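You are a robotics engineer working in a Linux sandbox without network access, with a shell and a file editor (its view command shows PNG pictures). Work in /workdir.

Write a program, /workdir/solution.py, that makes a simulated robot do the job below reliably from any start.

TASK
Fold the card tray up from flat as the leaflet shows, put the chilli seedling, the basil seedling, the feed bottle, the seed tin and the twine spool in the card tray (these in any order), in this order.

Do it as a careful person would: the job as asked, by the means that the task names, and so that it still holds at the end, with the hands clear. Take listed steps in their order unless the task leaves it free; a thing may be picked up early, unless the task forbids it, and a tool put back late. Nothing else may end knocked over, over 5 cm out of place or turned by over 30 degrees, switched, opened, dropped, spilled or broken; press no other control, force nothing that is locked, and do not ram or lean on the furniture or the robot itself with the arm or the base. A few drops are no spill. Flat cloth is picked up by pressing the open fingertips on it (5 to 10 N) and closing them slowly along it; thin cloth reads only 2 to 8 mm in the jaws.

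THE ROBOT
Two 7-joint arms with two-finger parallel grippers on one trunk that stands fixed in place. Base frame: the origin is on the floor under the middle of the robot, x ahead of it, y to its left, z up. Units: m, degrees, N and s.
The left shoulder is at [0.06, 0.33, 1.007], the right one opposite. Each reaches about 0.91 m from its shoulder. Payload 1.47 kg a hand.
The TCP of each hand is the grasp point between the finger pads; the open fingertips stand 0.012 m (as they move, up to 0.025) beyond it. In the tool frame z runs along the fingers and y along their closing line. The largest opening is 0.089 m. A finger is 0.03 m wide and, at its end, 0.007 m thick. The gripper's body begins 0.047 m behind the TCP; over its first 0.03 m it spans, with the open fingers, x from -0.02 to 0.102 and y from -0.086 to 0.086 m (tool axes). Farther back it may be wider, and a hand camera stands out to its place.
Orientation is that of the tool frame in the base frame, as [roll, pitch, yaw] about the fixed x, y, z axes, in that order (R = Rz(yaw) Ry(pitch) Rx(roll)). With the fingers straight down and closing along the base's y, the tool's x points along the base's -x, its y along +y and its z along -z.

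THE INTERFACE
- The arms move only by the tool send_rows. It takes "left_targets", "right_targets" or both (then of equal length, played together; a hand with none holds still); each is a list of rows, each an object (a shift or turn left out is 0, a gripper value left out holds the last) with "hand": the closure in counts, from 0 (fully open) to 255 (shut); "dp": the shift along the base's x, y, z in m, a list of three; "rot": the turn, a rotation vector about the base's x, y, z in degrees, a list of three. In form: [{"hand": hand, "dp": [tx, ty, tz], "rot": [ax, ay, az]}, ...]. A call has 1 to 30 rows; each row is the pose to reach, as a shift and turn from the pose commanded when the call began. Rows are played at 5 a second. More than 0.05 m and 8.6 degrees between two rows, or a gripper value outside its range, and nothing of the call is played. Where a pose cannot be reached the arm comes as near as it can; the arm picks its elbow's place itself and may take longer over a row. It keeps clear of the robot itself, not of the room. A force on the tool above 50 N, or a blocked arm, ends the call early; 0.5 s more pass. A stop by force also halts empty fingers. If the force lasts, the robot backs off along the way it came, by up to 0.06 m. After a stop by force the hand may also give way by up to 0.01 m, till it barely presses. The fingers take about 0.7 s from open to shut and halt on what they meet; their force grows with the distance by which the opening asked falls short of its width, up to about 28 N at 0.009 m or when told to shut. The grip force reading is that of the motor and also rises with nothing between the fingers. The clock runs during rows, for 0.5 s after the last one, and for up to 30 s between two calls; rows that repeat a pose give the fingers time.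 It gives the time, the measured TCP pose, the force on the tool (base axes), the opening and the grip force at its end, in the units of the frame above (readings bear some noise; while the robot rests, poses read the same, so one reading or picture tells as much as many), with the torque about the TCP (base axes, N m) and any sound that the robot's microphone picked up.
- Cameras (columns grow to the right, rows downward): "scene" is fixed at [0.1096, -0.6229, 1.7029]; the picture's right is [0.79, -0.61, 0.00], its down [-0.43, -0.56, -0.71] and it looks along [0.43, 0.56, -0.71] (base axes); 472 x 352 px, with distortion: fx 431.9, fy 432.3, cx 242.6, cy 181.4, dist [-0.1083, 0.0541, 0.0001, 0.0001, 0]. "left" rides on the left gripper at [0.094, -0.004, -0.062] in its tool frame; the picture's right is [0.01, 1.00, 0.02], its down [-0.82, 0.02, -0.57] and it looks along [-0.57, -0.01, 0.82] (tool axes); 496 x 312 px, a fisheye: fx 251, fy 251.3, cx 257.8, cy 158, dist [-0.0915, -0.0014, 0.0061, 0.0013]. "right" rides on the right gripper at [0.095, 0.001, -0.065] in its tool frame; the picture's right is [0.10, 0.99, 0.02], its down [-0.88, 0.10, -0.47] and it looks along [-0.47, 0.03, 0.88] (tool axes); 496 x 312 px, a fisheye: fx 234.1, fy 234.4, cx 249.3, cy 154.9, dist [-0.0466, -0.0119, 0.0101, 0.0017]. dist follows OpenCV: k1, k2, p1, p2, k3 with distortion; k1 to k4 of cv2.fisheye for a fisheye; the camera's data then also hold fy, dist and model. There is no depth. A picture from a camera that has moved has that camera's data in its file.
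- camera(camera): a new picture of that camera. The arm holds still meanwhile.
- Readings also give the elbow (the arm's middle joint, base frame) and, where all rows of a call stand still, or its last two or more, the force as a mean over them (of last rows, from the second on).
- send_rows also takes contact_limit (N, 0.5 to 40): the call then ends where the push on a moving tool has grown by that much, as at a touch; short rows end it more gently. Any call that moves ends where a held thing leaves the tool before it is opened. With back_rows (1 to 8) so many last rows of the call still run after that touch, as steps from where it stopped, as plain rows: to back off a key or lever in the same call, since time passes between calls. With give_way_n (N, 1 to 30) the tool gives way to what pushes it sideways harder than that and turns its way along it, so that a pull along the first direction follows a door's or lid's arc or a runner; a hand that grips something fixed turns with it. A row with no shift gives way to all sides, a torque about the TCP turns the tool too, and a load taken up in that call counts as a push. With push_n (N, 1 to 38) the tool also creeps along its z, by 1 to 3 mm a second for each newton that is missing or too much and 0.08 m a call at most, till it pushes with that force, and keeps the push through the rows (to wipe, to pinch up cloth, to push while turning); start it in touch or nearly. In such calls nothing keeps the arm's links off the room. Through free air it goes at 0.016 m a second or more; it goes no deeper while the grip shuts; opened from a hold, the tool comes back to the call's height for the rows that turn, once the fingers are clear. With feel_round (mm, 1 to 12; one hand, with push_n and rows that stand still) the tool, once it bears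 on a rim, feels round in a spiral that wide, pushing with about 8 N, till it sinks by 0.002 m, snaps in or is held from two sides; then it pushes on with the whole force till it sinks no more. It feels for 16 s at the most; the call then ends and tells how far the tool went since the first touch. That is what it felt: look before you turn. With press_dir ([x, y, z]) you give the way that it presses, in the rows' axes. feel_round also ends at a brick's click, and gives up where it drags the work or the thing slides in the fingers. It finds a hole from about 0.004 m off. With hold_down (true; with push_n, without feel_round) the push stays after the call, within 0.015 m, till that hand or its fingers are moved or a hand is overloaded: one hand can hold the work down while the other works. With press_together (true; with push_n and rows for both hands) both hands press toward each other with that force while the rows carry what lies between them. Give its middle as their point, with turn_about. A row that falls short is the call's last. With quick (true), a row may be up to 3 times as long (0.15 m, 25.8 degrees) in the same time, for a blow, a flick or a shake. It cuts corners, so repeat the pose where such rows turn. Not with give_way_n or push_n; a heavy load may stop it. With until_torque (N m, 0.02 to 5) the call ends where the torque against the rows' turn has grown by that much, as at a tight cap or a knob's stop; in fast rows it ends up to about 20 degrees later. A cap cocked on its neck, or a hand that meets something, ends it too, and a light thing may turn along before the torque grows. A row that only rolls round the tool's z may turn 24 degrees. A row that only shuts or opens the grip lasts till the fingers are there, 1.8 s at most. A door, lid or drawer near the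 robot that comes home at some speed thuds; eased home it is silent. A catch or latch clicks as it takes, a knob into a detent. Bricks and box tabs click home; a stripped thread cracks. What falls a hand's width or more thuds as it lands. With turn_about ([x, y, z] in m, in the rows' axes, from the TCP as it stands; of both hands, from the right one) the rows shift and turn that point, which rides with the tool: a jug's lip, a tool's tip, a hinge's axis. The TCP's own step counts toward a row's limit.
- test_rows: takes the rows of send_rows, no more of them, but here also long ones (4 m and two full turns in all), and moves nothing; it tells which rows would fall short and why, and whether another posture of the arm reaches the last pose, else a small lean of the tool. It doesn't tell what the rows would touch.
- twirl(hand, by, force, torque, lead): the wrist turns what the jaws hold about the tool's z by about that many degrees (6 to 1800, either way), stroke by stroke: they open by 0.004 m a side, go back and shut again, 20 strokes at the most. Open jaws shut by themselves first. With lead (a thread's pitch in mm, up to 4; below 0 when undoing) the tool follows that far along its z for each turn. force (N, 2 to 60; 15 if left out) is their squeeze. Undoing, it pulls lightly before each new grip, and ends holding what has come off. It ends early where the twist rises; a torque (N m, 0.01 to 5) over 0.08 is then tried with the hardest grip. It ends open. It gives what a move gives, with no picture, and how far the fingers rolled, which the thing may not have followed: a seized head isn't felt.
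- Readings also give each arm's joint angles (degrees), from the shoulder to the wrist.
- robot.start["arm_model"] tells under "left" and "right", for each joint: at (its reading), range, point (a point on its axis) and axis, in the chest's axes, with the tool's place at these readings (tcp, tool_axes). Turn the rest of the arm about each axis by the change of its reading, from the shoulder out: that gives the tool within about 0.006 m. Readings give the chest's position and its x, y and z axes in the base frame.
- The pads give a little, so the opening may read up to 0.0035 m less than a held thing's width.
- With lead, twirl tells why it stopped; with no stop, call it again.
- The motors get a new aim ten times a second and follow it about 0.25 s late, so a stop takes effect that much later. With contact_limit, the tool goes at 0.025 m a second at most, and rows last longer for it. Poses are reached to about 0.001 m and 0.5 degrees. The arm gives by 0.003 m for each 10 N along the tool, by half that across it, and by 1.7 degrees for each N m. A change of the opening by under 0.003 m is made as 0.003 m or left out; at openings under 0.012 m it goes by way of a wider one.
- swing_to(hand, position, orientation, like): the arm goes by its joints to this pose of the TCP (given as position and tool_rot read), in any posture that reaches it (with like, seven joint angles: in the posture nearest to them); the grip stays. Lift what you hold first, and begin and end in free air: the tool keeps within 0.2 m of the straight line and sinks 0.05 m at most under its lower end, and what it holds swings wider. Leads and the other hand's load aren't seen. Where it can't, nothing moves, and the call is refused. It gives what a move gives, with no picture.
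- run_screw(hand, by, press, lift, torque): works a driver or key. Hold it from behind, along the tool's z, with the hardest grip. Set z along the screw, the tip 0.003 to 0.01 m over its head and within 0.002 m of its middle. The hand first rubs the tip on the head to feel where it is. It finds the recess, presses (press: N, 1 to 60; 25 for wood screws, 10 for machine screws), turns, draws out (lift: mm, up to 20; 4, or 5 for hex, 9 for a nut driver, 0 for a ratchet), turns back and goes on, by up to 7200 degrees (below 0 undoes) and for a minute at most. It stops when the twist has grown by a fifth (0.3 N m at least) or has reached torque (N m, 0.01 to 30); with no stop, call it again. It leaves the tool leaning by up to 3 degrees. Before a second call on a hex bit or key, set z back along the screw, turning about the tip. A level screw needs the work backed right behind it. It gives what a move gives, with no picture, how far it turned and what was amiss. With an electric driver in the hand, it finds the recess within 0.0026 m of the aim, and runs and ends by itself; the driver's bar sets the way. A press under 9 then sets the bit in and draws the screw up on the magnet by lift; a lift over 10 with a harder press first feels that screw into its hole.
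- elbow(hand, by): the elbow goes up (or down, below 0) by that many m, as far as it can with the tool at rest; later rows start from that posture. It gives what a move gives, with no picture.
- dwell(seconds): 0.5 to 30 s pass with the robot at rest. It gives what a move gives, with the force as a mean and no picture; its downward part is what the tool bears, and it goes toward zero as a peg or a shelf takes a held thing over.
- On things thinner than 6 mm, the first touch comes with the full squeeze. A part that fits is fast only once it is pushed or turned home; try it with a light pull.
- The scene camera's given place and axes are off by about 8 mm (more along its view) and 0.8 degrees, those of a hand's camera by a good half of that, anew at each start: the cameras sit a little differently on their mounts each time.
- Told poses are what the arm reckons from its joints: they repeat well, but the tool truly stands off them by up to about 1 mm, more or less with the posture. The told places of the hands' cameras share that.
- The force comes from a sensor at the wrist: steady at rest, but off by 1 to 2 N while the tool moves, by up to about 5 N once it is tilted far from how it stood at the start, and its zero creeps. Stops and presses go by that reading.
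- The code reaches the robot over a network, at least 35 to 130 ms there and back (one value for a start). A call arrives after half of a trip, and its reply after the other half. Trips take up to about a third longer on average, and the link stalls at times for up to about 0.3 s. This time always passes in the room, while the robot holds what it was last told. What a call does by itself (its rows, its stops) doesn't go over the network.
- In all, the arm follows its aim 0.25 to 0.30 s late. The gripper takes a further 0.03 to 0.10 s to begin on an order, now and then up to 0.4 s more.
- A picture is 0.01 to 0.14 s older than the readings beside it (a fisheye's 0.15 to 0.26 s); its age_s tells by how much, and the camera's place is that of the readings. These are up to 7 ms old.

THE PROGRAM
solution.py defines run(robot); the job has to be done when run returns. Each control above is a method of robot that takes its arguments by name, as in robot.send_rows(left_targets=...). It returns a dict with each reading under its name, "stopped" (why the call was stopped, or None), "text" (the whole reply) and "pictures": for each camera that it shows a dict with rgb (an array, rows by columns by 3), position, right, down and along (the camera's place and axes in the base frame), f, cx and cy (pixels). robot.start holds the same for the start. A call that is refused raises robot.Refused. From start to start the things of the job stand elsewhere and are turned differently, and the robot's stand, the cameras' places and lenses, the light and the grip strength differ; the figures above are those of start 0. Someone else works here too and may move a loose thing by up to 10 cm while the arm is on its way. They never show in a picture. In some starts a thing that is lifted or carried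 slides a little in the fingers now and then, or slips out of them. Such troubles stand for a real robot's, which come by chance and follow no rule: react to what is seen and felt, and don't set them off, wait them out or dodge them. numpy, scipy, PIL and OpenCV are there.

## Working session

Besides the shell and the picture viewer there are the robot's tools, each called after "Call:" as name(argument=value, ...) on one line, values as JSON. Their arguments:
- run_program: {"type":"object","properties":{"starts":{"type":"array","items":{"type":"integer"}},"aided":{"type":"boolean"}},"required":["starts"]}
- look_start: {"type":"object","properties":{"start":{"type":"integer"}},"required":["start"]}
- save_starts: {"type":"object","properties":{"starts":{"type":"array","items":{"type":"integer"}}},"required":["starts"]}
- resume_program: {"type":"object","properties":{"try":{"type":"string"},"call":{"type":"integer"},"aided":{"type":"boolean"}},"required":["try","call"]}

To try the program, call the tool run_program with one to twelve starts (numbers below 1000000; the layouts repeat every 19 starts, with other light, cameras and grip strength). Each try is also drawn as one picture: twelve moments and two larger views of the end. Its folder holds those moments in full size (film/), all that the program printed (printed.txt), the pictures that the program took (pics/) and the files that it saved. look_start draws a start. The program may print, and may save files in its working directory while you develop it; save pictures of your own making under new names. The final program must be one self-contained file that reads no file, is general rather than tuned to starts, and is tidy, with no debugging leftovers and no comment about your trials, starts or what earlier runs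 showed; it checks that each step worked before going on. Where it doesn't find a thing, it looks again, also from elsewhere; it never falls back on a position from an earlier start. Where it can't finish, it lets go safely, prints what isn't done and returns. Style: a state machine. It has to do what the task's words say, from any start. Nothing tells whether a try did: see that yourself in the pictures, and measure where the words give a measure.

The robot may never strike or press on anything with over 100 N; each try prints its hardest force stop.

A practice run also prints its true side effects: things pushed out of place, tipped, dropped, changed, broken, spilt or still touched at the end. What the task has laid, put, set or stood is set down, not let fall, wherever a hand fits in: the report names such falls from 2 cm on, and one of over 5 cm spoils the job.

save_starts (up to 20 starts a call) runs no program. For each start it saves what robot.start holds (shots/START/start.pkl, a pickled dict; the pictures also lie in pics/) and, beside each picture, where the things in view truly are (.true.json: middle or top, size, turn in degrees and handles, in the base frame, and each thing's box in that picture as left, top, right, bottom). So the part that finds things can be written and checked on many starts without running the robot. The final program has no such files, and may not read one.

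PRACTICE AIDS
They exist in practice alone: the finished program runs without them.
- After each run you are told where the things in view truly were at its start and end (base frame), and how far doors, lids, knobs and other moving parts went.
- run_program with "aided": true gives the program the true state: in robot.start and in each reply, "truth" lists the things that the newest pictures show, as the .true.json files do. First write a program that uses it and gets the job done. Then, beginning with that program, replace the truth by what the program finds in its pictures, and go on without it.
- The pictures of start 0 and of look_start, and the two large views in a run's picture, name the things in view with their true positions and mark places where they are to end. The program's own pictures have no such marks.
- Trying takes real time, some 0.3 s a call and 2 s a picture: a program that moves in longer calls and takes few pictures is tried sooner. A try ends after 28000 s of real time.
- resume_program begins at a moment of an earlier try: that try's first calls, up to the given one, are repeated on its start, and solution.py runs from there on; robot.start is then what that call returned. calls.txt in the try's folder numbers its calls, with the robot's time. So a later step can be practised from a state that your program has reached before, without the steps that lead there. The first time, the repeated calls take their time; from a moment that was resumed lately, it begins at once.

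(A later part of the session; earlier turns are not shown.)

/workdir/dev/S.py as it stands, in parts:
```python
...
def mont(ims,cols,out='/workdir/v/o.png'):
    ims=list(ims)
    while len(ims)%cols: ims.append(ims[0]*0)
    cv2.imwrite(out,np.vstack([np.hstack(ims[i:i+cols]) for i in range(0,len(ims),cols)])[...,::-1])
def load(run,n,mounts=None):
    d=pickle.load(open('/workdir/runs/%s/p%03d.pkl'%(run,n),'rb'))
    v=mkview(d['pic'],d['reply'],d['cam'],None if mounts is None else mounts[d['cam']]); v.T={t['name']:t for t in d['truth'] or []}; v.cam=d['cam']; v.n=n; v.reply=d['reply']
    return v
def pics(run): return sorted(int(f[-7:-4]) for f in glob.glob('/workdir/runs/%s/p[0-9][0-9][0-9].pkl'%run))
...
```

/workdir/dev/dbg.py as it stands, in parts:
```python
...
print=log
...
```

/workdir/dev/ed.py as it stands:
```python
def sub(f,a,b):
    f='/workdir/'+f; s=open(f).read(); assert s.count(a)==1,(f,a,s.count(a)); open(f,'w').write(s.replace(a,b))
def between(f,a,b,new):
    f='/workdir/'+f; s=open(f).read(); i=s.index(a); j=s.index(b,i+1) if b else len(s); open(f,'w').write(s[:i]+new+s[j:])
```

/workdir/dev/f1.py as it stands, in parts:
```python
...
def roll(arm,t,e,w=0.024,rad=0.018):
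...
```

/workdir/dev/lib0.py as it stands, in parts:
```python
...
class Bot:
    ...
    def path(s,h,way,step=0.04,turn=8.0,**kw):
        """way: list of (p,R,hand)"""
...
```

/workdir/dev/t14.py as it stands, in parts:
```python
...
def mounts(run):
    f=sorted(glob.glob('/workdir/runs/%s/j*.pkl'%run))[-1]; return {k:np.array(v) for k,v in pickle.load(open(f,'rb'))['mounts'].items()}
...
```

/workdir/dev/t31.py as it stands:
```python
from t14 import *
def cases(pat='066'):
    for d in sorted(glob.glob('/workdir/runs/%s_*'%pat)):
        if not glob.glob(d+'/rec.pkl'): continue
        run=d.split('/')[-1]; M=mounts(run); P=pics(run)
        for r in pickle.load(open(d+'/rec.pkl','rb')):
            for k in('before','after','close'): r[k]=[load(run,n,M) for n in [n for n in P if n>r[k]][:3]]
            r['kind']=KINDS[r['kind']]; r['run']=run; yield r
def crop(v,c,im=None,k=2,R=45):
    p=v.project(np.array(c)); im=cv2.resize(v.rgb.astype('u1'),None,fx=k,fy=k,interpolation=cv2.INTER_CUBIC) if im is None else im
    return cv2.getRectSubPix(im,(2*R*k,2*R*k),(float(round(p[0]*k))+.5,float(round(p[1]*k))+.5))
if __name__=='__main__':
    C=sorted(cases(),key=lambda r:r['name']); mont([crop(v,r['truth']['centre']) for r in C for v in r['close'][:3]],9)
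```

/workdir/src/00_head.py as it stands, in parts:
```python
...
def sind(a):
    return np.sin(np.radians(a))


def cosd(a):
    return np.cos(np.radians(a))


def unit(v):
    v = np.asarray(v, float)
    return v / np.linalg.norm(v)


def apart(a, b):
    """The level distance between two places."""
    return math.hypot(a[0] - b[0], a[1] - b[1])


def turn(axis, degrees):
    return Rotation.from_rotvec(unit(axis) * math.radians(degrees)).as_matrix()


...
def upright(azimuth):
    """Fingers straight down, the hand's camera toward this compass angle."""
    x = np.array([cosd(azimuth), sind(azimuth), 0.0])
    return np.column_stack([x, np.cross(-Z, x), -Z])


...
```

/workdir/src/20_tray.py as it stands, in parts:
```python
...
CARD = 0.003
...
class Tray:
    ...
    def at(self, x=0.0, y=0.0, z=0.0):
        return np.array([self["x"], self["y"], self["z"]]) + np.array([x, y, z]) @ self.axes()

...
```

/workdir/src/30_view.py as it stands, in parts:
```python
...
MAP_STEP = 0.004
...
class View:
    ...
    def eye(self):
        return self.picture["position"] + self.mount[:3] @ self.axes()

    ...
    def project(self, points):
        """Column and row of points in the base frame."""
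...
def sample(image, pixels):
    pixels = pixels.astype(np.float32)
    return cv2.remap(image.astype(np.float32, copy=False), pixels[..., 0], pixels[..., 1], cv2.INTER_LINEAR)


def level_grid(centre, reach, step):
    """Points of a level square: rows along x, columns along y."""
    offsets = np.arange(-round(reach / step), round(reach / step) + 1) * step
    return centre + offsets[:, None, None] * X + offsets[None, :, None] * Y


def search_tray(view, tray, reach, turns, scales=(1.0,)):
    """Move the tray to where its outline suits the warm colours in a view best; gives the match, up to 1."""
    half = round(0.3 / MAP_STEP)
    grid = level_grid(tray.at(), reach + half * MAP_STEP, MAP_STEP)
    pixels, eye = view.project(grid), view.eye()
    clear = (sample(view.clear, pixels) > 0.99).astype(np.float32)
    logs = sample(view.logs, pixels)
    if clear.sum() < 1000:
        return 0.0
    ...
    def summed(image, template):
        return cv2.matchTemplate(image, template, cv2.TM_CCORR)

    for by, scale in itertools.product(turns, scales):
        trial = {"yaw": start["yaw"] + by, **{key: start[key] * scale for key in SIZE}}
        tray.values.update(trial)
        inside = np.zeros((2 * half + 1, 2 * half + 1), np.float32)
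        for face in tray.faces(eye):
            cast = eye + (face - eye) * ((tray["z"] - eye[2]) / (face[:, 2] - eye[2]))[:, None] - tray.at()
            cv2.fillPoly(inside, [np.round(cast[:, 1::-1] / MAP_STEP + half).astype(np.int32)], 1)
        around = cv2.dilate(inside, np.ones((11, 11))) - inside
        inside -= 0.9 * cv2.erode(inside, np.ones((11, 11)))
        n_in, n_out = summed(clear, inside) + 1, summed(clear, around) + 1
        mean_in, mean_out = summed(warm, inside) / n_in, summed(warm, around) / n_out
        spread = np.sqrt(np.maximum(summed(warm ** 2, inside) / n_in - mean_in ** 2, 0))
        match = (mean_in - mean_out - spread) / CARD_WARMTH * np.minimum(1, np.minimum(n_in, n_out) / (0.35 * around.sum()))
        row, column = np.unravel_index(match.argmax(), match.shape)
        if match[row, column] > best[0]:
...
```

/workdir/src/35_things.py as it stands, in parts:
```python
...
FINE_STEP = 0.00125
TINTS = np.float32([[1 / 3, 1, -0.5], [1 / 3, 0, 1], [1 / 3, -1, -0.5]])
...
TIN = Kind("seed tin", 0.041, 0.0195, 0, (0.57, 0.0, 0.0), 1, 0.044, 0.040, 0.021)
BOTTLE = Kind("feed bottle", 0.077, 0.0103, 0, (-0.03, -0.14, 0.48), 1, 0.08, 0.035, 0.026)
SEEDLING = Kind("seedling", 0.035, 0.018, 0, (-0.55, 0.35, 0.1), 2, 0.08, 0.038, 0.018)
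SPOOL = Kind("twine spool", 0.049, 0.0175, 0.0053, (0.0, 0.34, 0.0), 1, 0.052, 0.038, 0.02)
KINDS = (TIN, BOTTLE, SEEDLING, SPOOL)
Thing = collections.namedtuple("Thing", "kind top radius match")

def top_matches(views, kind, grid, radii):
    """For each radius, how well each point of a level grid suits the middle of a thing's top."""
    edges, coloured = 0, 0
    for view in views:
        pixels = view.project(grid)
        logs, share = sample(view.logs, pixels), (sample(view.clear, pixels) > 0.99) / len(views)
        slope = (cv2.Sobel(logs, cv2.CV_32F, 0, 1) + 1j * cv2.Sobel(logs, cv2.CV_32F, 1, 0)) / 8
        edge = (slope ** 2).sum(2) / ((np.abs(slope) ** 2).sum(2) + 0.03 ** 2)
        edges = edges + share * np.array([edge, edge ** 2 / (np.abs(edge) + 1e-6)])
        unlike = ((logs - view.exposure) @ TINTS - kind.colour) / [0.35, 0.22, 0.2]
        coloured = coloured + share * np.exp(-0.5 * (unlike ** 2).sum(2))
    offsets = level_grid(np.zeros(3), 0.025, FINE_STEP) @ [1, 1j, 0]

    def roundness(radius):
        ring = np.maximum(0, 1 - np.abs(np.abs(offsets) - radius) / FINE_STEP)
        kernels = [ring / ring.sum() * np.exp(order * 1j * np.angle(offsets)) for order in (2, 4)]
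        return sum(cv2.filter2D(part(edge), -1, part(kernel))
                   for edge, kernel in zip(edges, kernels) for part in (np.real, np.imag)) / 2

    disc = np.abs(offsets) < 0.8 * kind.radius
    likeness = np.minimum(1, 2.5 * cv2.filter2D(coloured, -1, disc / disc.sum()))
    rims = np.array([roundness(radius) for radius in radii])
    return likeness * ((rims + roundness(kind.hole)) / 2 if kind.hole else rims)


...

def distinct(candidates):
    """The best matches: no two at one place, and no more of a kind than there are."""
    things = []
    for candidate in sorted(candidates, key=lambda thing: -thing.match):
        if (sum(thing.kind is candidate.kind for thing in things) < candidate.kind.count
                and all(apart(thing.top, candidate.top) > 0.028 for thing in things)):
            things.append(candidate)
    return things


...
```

View /workdir/v/o.png

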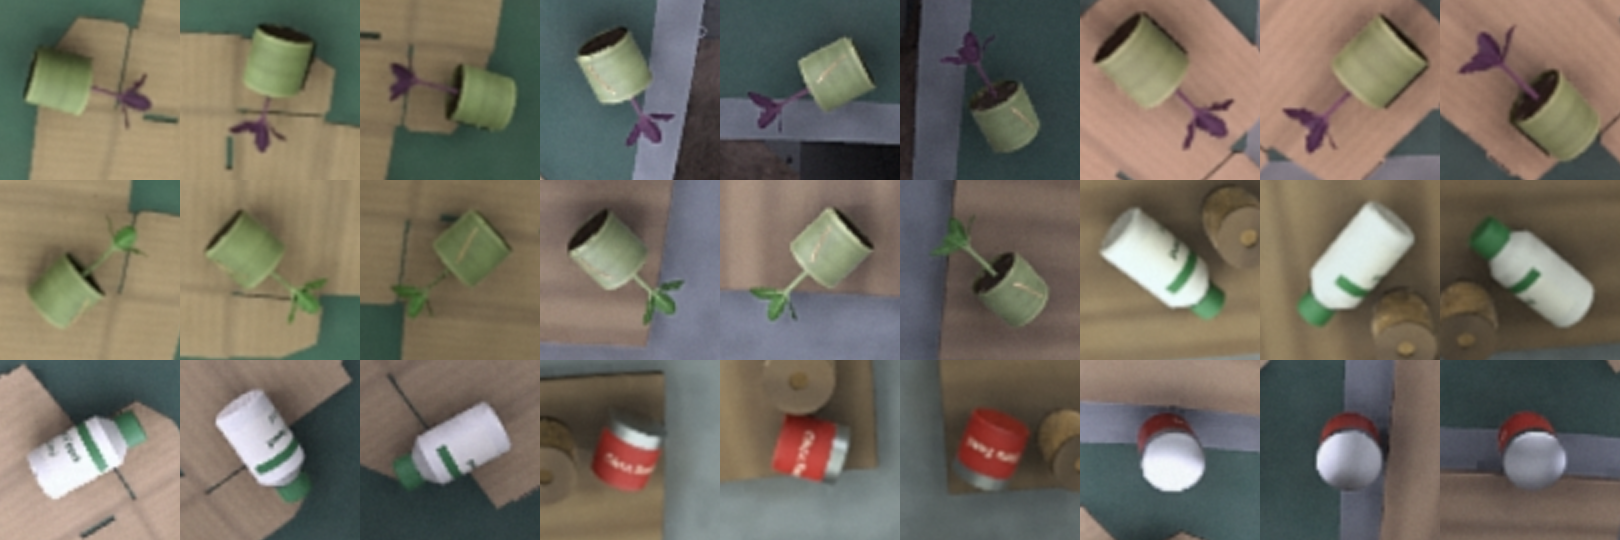

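```bash
cd /workdir && cp -r src src_062 && cd dev && python3 - <<'E'
from ed import *
between('src/35_things.py','Thing = collections','    offsets = level_grid(np.zeros(3), 0.025','''# Each kind's side: its colour, and its shape as cylinders (from, to, radius) along its axis, the coloured one first.
SIDES = {TIN: ((-0.2, 1.2, -0.5), ((0, 0.033, 0.0195), (0.033, 0.043, 0.02))),
         BOTTLE: ((0.8, 0.0, 0.0), ((0, 0.055, 0.0172), (0.065, 0.078, 0.0103))),
         SEEDLING: ((0.2, 0.4, 0.3), ((0, 0.036, 0.0178), (0.042, 0.062, 0.0015))),
         SPOOL: ((0.0, 0.6, 0.05), ((0, 0.05, 0.0178),))}
# A standing thing's place is the middle of its top. A lying thing's is the middle of its axis, which points along its heading.
Thing = collections.namedtuple("Thing", "kind top radius match heading", defaults=[None])


def level_maps(view, grid, colour):
    """A view on a level grid: its edges, as complex numbers with twice their angle, and its likeness to a colour."""
    pixels = view.project(grid)
    logs, clear = sample(view.logs, pixels), sample(view.clear, pixels) > 0.99
    slope = (cv2.Sobel(logs, cv2.CV_32F, 0, 1) + 1j * cv2.Sobel(logs, cv2.CV_32F, 1, 0)) / 8
    unlike = ((logs - view.exposure) @ TINTS - colour) / [0.35, 0.22, 0.2]
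    return clear * (slope ** 2).sum(2) / ((np.abs(slope) ** 2).sum(2) + 0.03 ** 2), clear * np.exp(-0.5 * (unlike ** 2).sum(2))


def top_matches(views, kind, grid, radii):
    """For each radius, how well each point of a level grid suits the middle of a thing's top."""
    maps = [level_maps(view, grid, kind.colour) for view in views]
    edges = np.mean([[edge, edge ** 2 / (np.abs(edge) + 1e-6)] for edge, _ in maps], axis=0)
    coloured = np.mean([likeness for _, likeness in maps], axis=0)
''')
sub('src/35_things.py','''def distinct(''','''def side_templates(kind, middle, heading, eye, half):
    """The edges and the coloured side of a lying thing, as an eye sees them against the level of its axis."""
    along = upright(heading)[:, 0]
    across, angles = unit(np.cross(along, eye - middle)), np.linspace(0, 180, 7)[:, None]
    rim = cosd(angles) * across + sind(angles) * np.cross(across, along)
    edges, side = np.zeros((2 * half + 1, 2 * half + 1, 2), np.float32), np.zeros((2 * half + 1, 2 * half + 1), np.float32)
    for first, last, radius in SIDES[kind][1]:
        loop = middle - kind.height / 2 * along + np.vstack([first * along + radius * rim, last * along + radius * rim[::-1]])
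        cells = (cast(loop, eye, middle[2]) - middle)[:, 1::-1] / FINE_STEP + half
        for a, b in zip(cells, np.roll(cells, -1, 0)):
            edge = -np.exp(2j * np.angle((b - a) @ [1j, 1]))
            cv2.line(edges, a.round().astype(int).tolist(), b.round().astype(int).tolist(), (edge.real, edge.imag))
        if not first:
            cv2.fillPoly(side, [cells.round().astype(np.int32)], 1)
    return edges / np.float32(max(1, edges.any(2).sum())), side / np.float32(max(1, side.sum()))


def match_lying(views, kind, centre, headings):
    """The best match for a thing that lies within 4 cm of a place on the table."""
    half, middle = 52, centre + (kind.width / 2 + CARD) * Z
    grid = level_grid(middle, 0.04 + half * FINE_STEP, FINE_STEP)
    maps = [level_maps(view, grid, SIDES[kind][0]) for view in views]
    maps = [(np.float32(np.dstack([edge.real, edge.imag])), np.float32(likeness)) for edge, likeness in maps]
    best = Thing(kind, middle, kind.radius, 0.0, 0)
    if cv2.blur(np.mean([likeness for _, likeness in maps], axis=0), (17, 17))[30:-30, 30:-30].max() > 0.15:
        for heading in headings:
            outlined, coloured = np.mean([[cv2.matchTemplate(image, template, cv2.TM_CCORR)
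                                           for image, template in zip(images, side_templates(kind, middle, heading, view.eye(), half))]
                                          for view, images in zip(views, maps)], axis=0)
            matches = outlined * np.minimum(1, 3 * coloured)
            row, column = np.unravel_index(matches.argmax(), matches.shape)
            if matches[row, column] > best.match:
                best = Thing(kind, grid[row + half, column + half], kind.radius, matches[row, column], heading)
    return best


def find_lying(views, kind, centre, reach):
    """Where things of a kind may lie toppled within reach of a place on the table."""
    found = [match_lying(views, kind, place, range(0, 360, 15)) for place in level_grid(centre, reach, 0.08).reshape(-1, 3)]
    return [thing for thing in found if thing.match > 0.2]


def distinct(''')
sub('src/30_view.py','''def search_tray(''','''def cast(points, eye, height):
    """Where an eye sees points against a level plane."""
    return eye + (points - eye) * ((height - eye[2]) / (points[:, 2] - eye[2]))[:, None]


def search_tray(''')
sub('src/30_view.py','''            cast = eye + (face - eye) * ((tray["z"] - eye[2]) / (face[:, 2] - eye[2]))[:, None] - tray.at()
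            cv2.fillPoly(inside, [np.round(cast[:, 1::-1] / MAP_STEP + half).astype(np.int32)], 1)''','''            cells = (cast(face, eye, tray["z"]) - tray.at())[:, 1::-1] / MAP_STEP + half
            cv2.fillPoly(inside, [cells.round().astype(np.int32)], 1)''')
E
cd .. && cat > dev/t32.py <<'E'
from t31 import *
def draw(v,th,k=2):
    im=cv2.resize(v.rgb.astype('u1'),None,fx=k,fy=k,interpolation=cv2.INTER_CUBIC); along=upright(th.heading)[:,0]
    across, angles = unit(np.cross(along, v.eye() - th.top)), np.linspace(0, 180, 7)[:, None]
    rim = cosd(angles) * across + sind(angles) * np.cross(across, along)
    for first,last,radius in SIDES[th.kind][1]:
        loop = th.top - th.kind.height / 2 * along + np.vstack([first * along + radius * rim, last * along + radius * rim[::-1]])
        cv2.polylines(im,[np.round(((v.project(loop)+.5)*k-.5)*16).astype('i4')],True,(0,0,255),1,cv2.LINE_AA,4)
    return im
def colour(views,th):
    along=upright(th.heading)[:,0]; g=level_grid(th.top+(SIDES[th.kind][1][0][1]/2-th.kind.height/2)*along,0.009,FINE_STEP)
    c=np.concatenate([((sample(v.logs,v.project(g))-v.exposure)@TINTS).reshape(-1,3) for v in views]); return np.median(c,0).round(2),c.std(0).round(2)
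if __name__=='__main__':
  ims=[]
  for r in sorted(cases(sys.argv[1]),key=lambda r:r['name']):
    k=r['kind']; c=np.r_[r['truth']['centre'][:2],r['z']]; t0=time.time()
    F=find_lying(r['after'],k,r['beside'],0.24); dt=time.time()-t0
    th=match_lying(r['close'],k,c,range(0,360,5))
    print(r['run'],r['name'][:6],r['truth'].get('tilt'),'far %.2f other %.2f %.0fs'%(max([t.match for t in F if apart(t.top,c)<0.03],default=0),max([t.match for t in F if apart(t.top,c)>0.05],default=0),dt),'close %.2f flip %.2f e%.0f'%(th.match,match_lying(r['close'],k,c,range(th.heading+45,th.heading+316,5)).match,apart(th.top,c)*1e3),*colour(r['close'],th))
    ims.append(crop(r['close'][1],r['truth']['centre'],draw(r['close'][1],th)))
  mont(ims,9)
E
python3 dev/t32.py 066
```

```text
066_start12 basil  90 far 0.29 other 0.22 9s close 0.51 flip 0.33 e1 [0.2  0.26 0.24] [0.15 0.03 0.02]
066_start2 basil  90 far 0.00 other 0.00 5s close 0.47 flip 0.33 e3 [0.44 0.15 0.14] [0.08 0.03 0.03]
066_start3 basil  90 far 0.00 other 0.00 5s close 0.64 flip 0.44 e1 [0.31 0.29 0.12] [0.11 0.03 0.02]
066_start12 chilli 90 far 0.00 other 0.24 9s close 0.45 flip 0.36 e0 [0.24 0.27 0.25] [0.09 0.04 0.02]
066_start2 chilli 90 far 0.56 other 0.00 5s close 0.54 flip 0.36 e3 [0.44 0.15 0.14] [0.23 0.04 0.03]
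066_start12 feed b 90 far 0.54 other 0.00 12s close 0.54 flip 0.47 e0 [ 0.77 -0.    0.04] [0.19 0.04 0.08]
066_start2 feed b 90 far 0.25 other 0.25 12s close 0.60 flip 0.47 e3 [ 0.87 -0.04 -0.03] [0.17 0.01 0.02]
066_start12 seed t 89 far 0.46 other 0.00 2s close 0.48 flip 0.36 e3 [-0.05  0.94 -0.37] [0.21 0.24 0.1 ]
066_start2 seed t 0 far 0.00 other 0.00 1s close 0.00 flip 0.00 e0 [ 0.5  -0.09 -0.03] [0.16 0.04 0.01]
```

View /workdir/v/o.png

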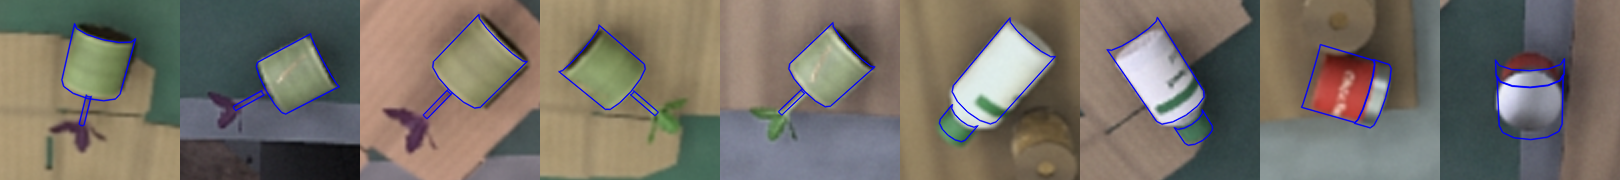

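```bash
cd /workdir && python3 - <<'E'
import sys; sys.path.insert(0,'dev')
from t14 import *
ims=[]
for d in sorted(glob.glob('runs/062_start*'))[:12]:
    run=d[5:]; M=mounts(run); P=[n for n in pics(run) if 33<n<45][-3:]
    s=pickle.load(open(sorted(glob.glob(d+'/j*.pkl'))[-1],'rb')); e,yaw=np.array(s['mat'][0]),s['mat'][1]
    g=e+(level_grid(np.array([0.2,-0.33,0]),0.3,0.002)[::-1,::-1])@turn(Z,yaw).T
    V=[load(run,n,M) for n in P]; W=[sample(v.clear,v.project(g))[...,None] for v in V]
    im=(sum(sample(v.rgb,v.project(g))*w for v,w in zip(V,W))/(sum(W)+1e-3)).astype('u1').copy()
    for k in range(0,301,50):
        for m in range(15,301,50): cv2.circle(im,(m-30,k),1,(255,0,0),-1)
    ims.append(im)
mont(ims,6)
E
```

```text
(no output)
```

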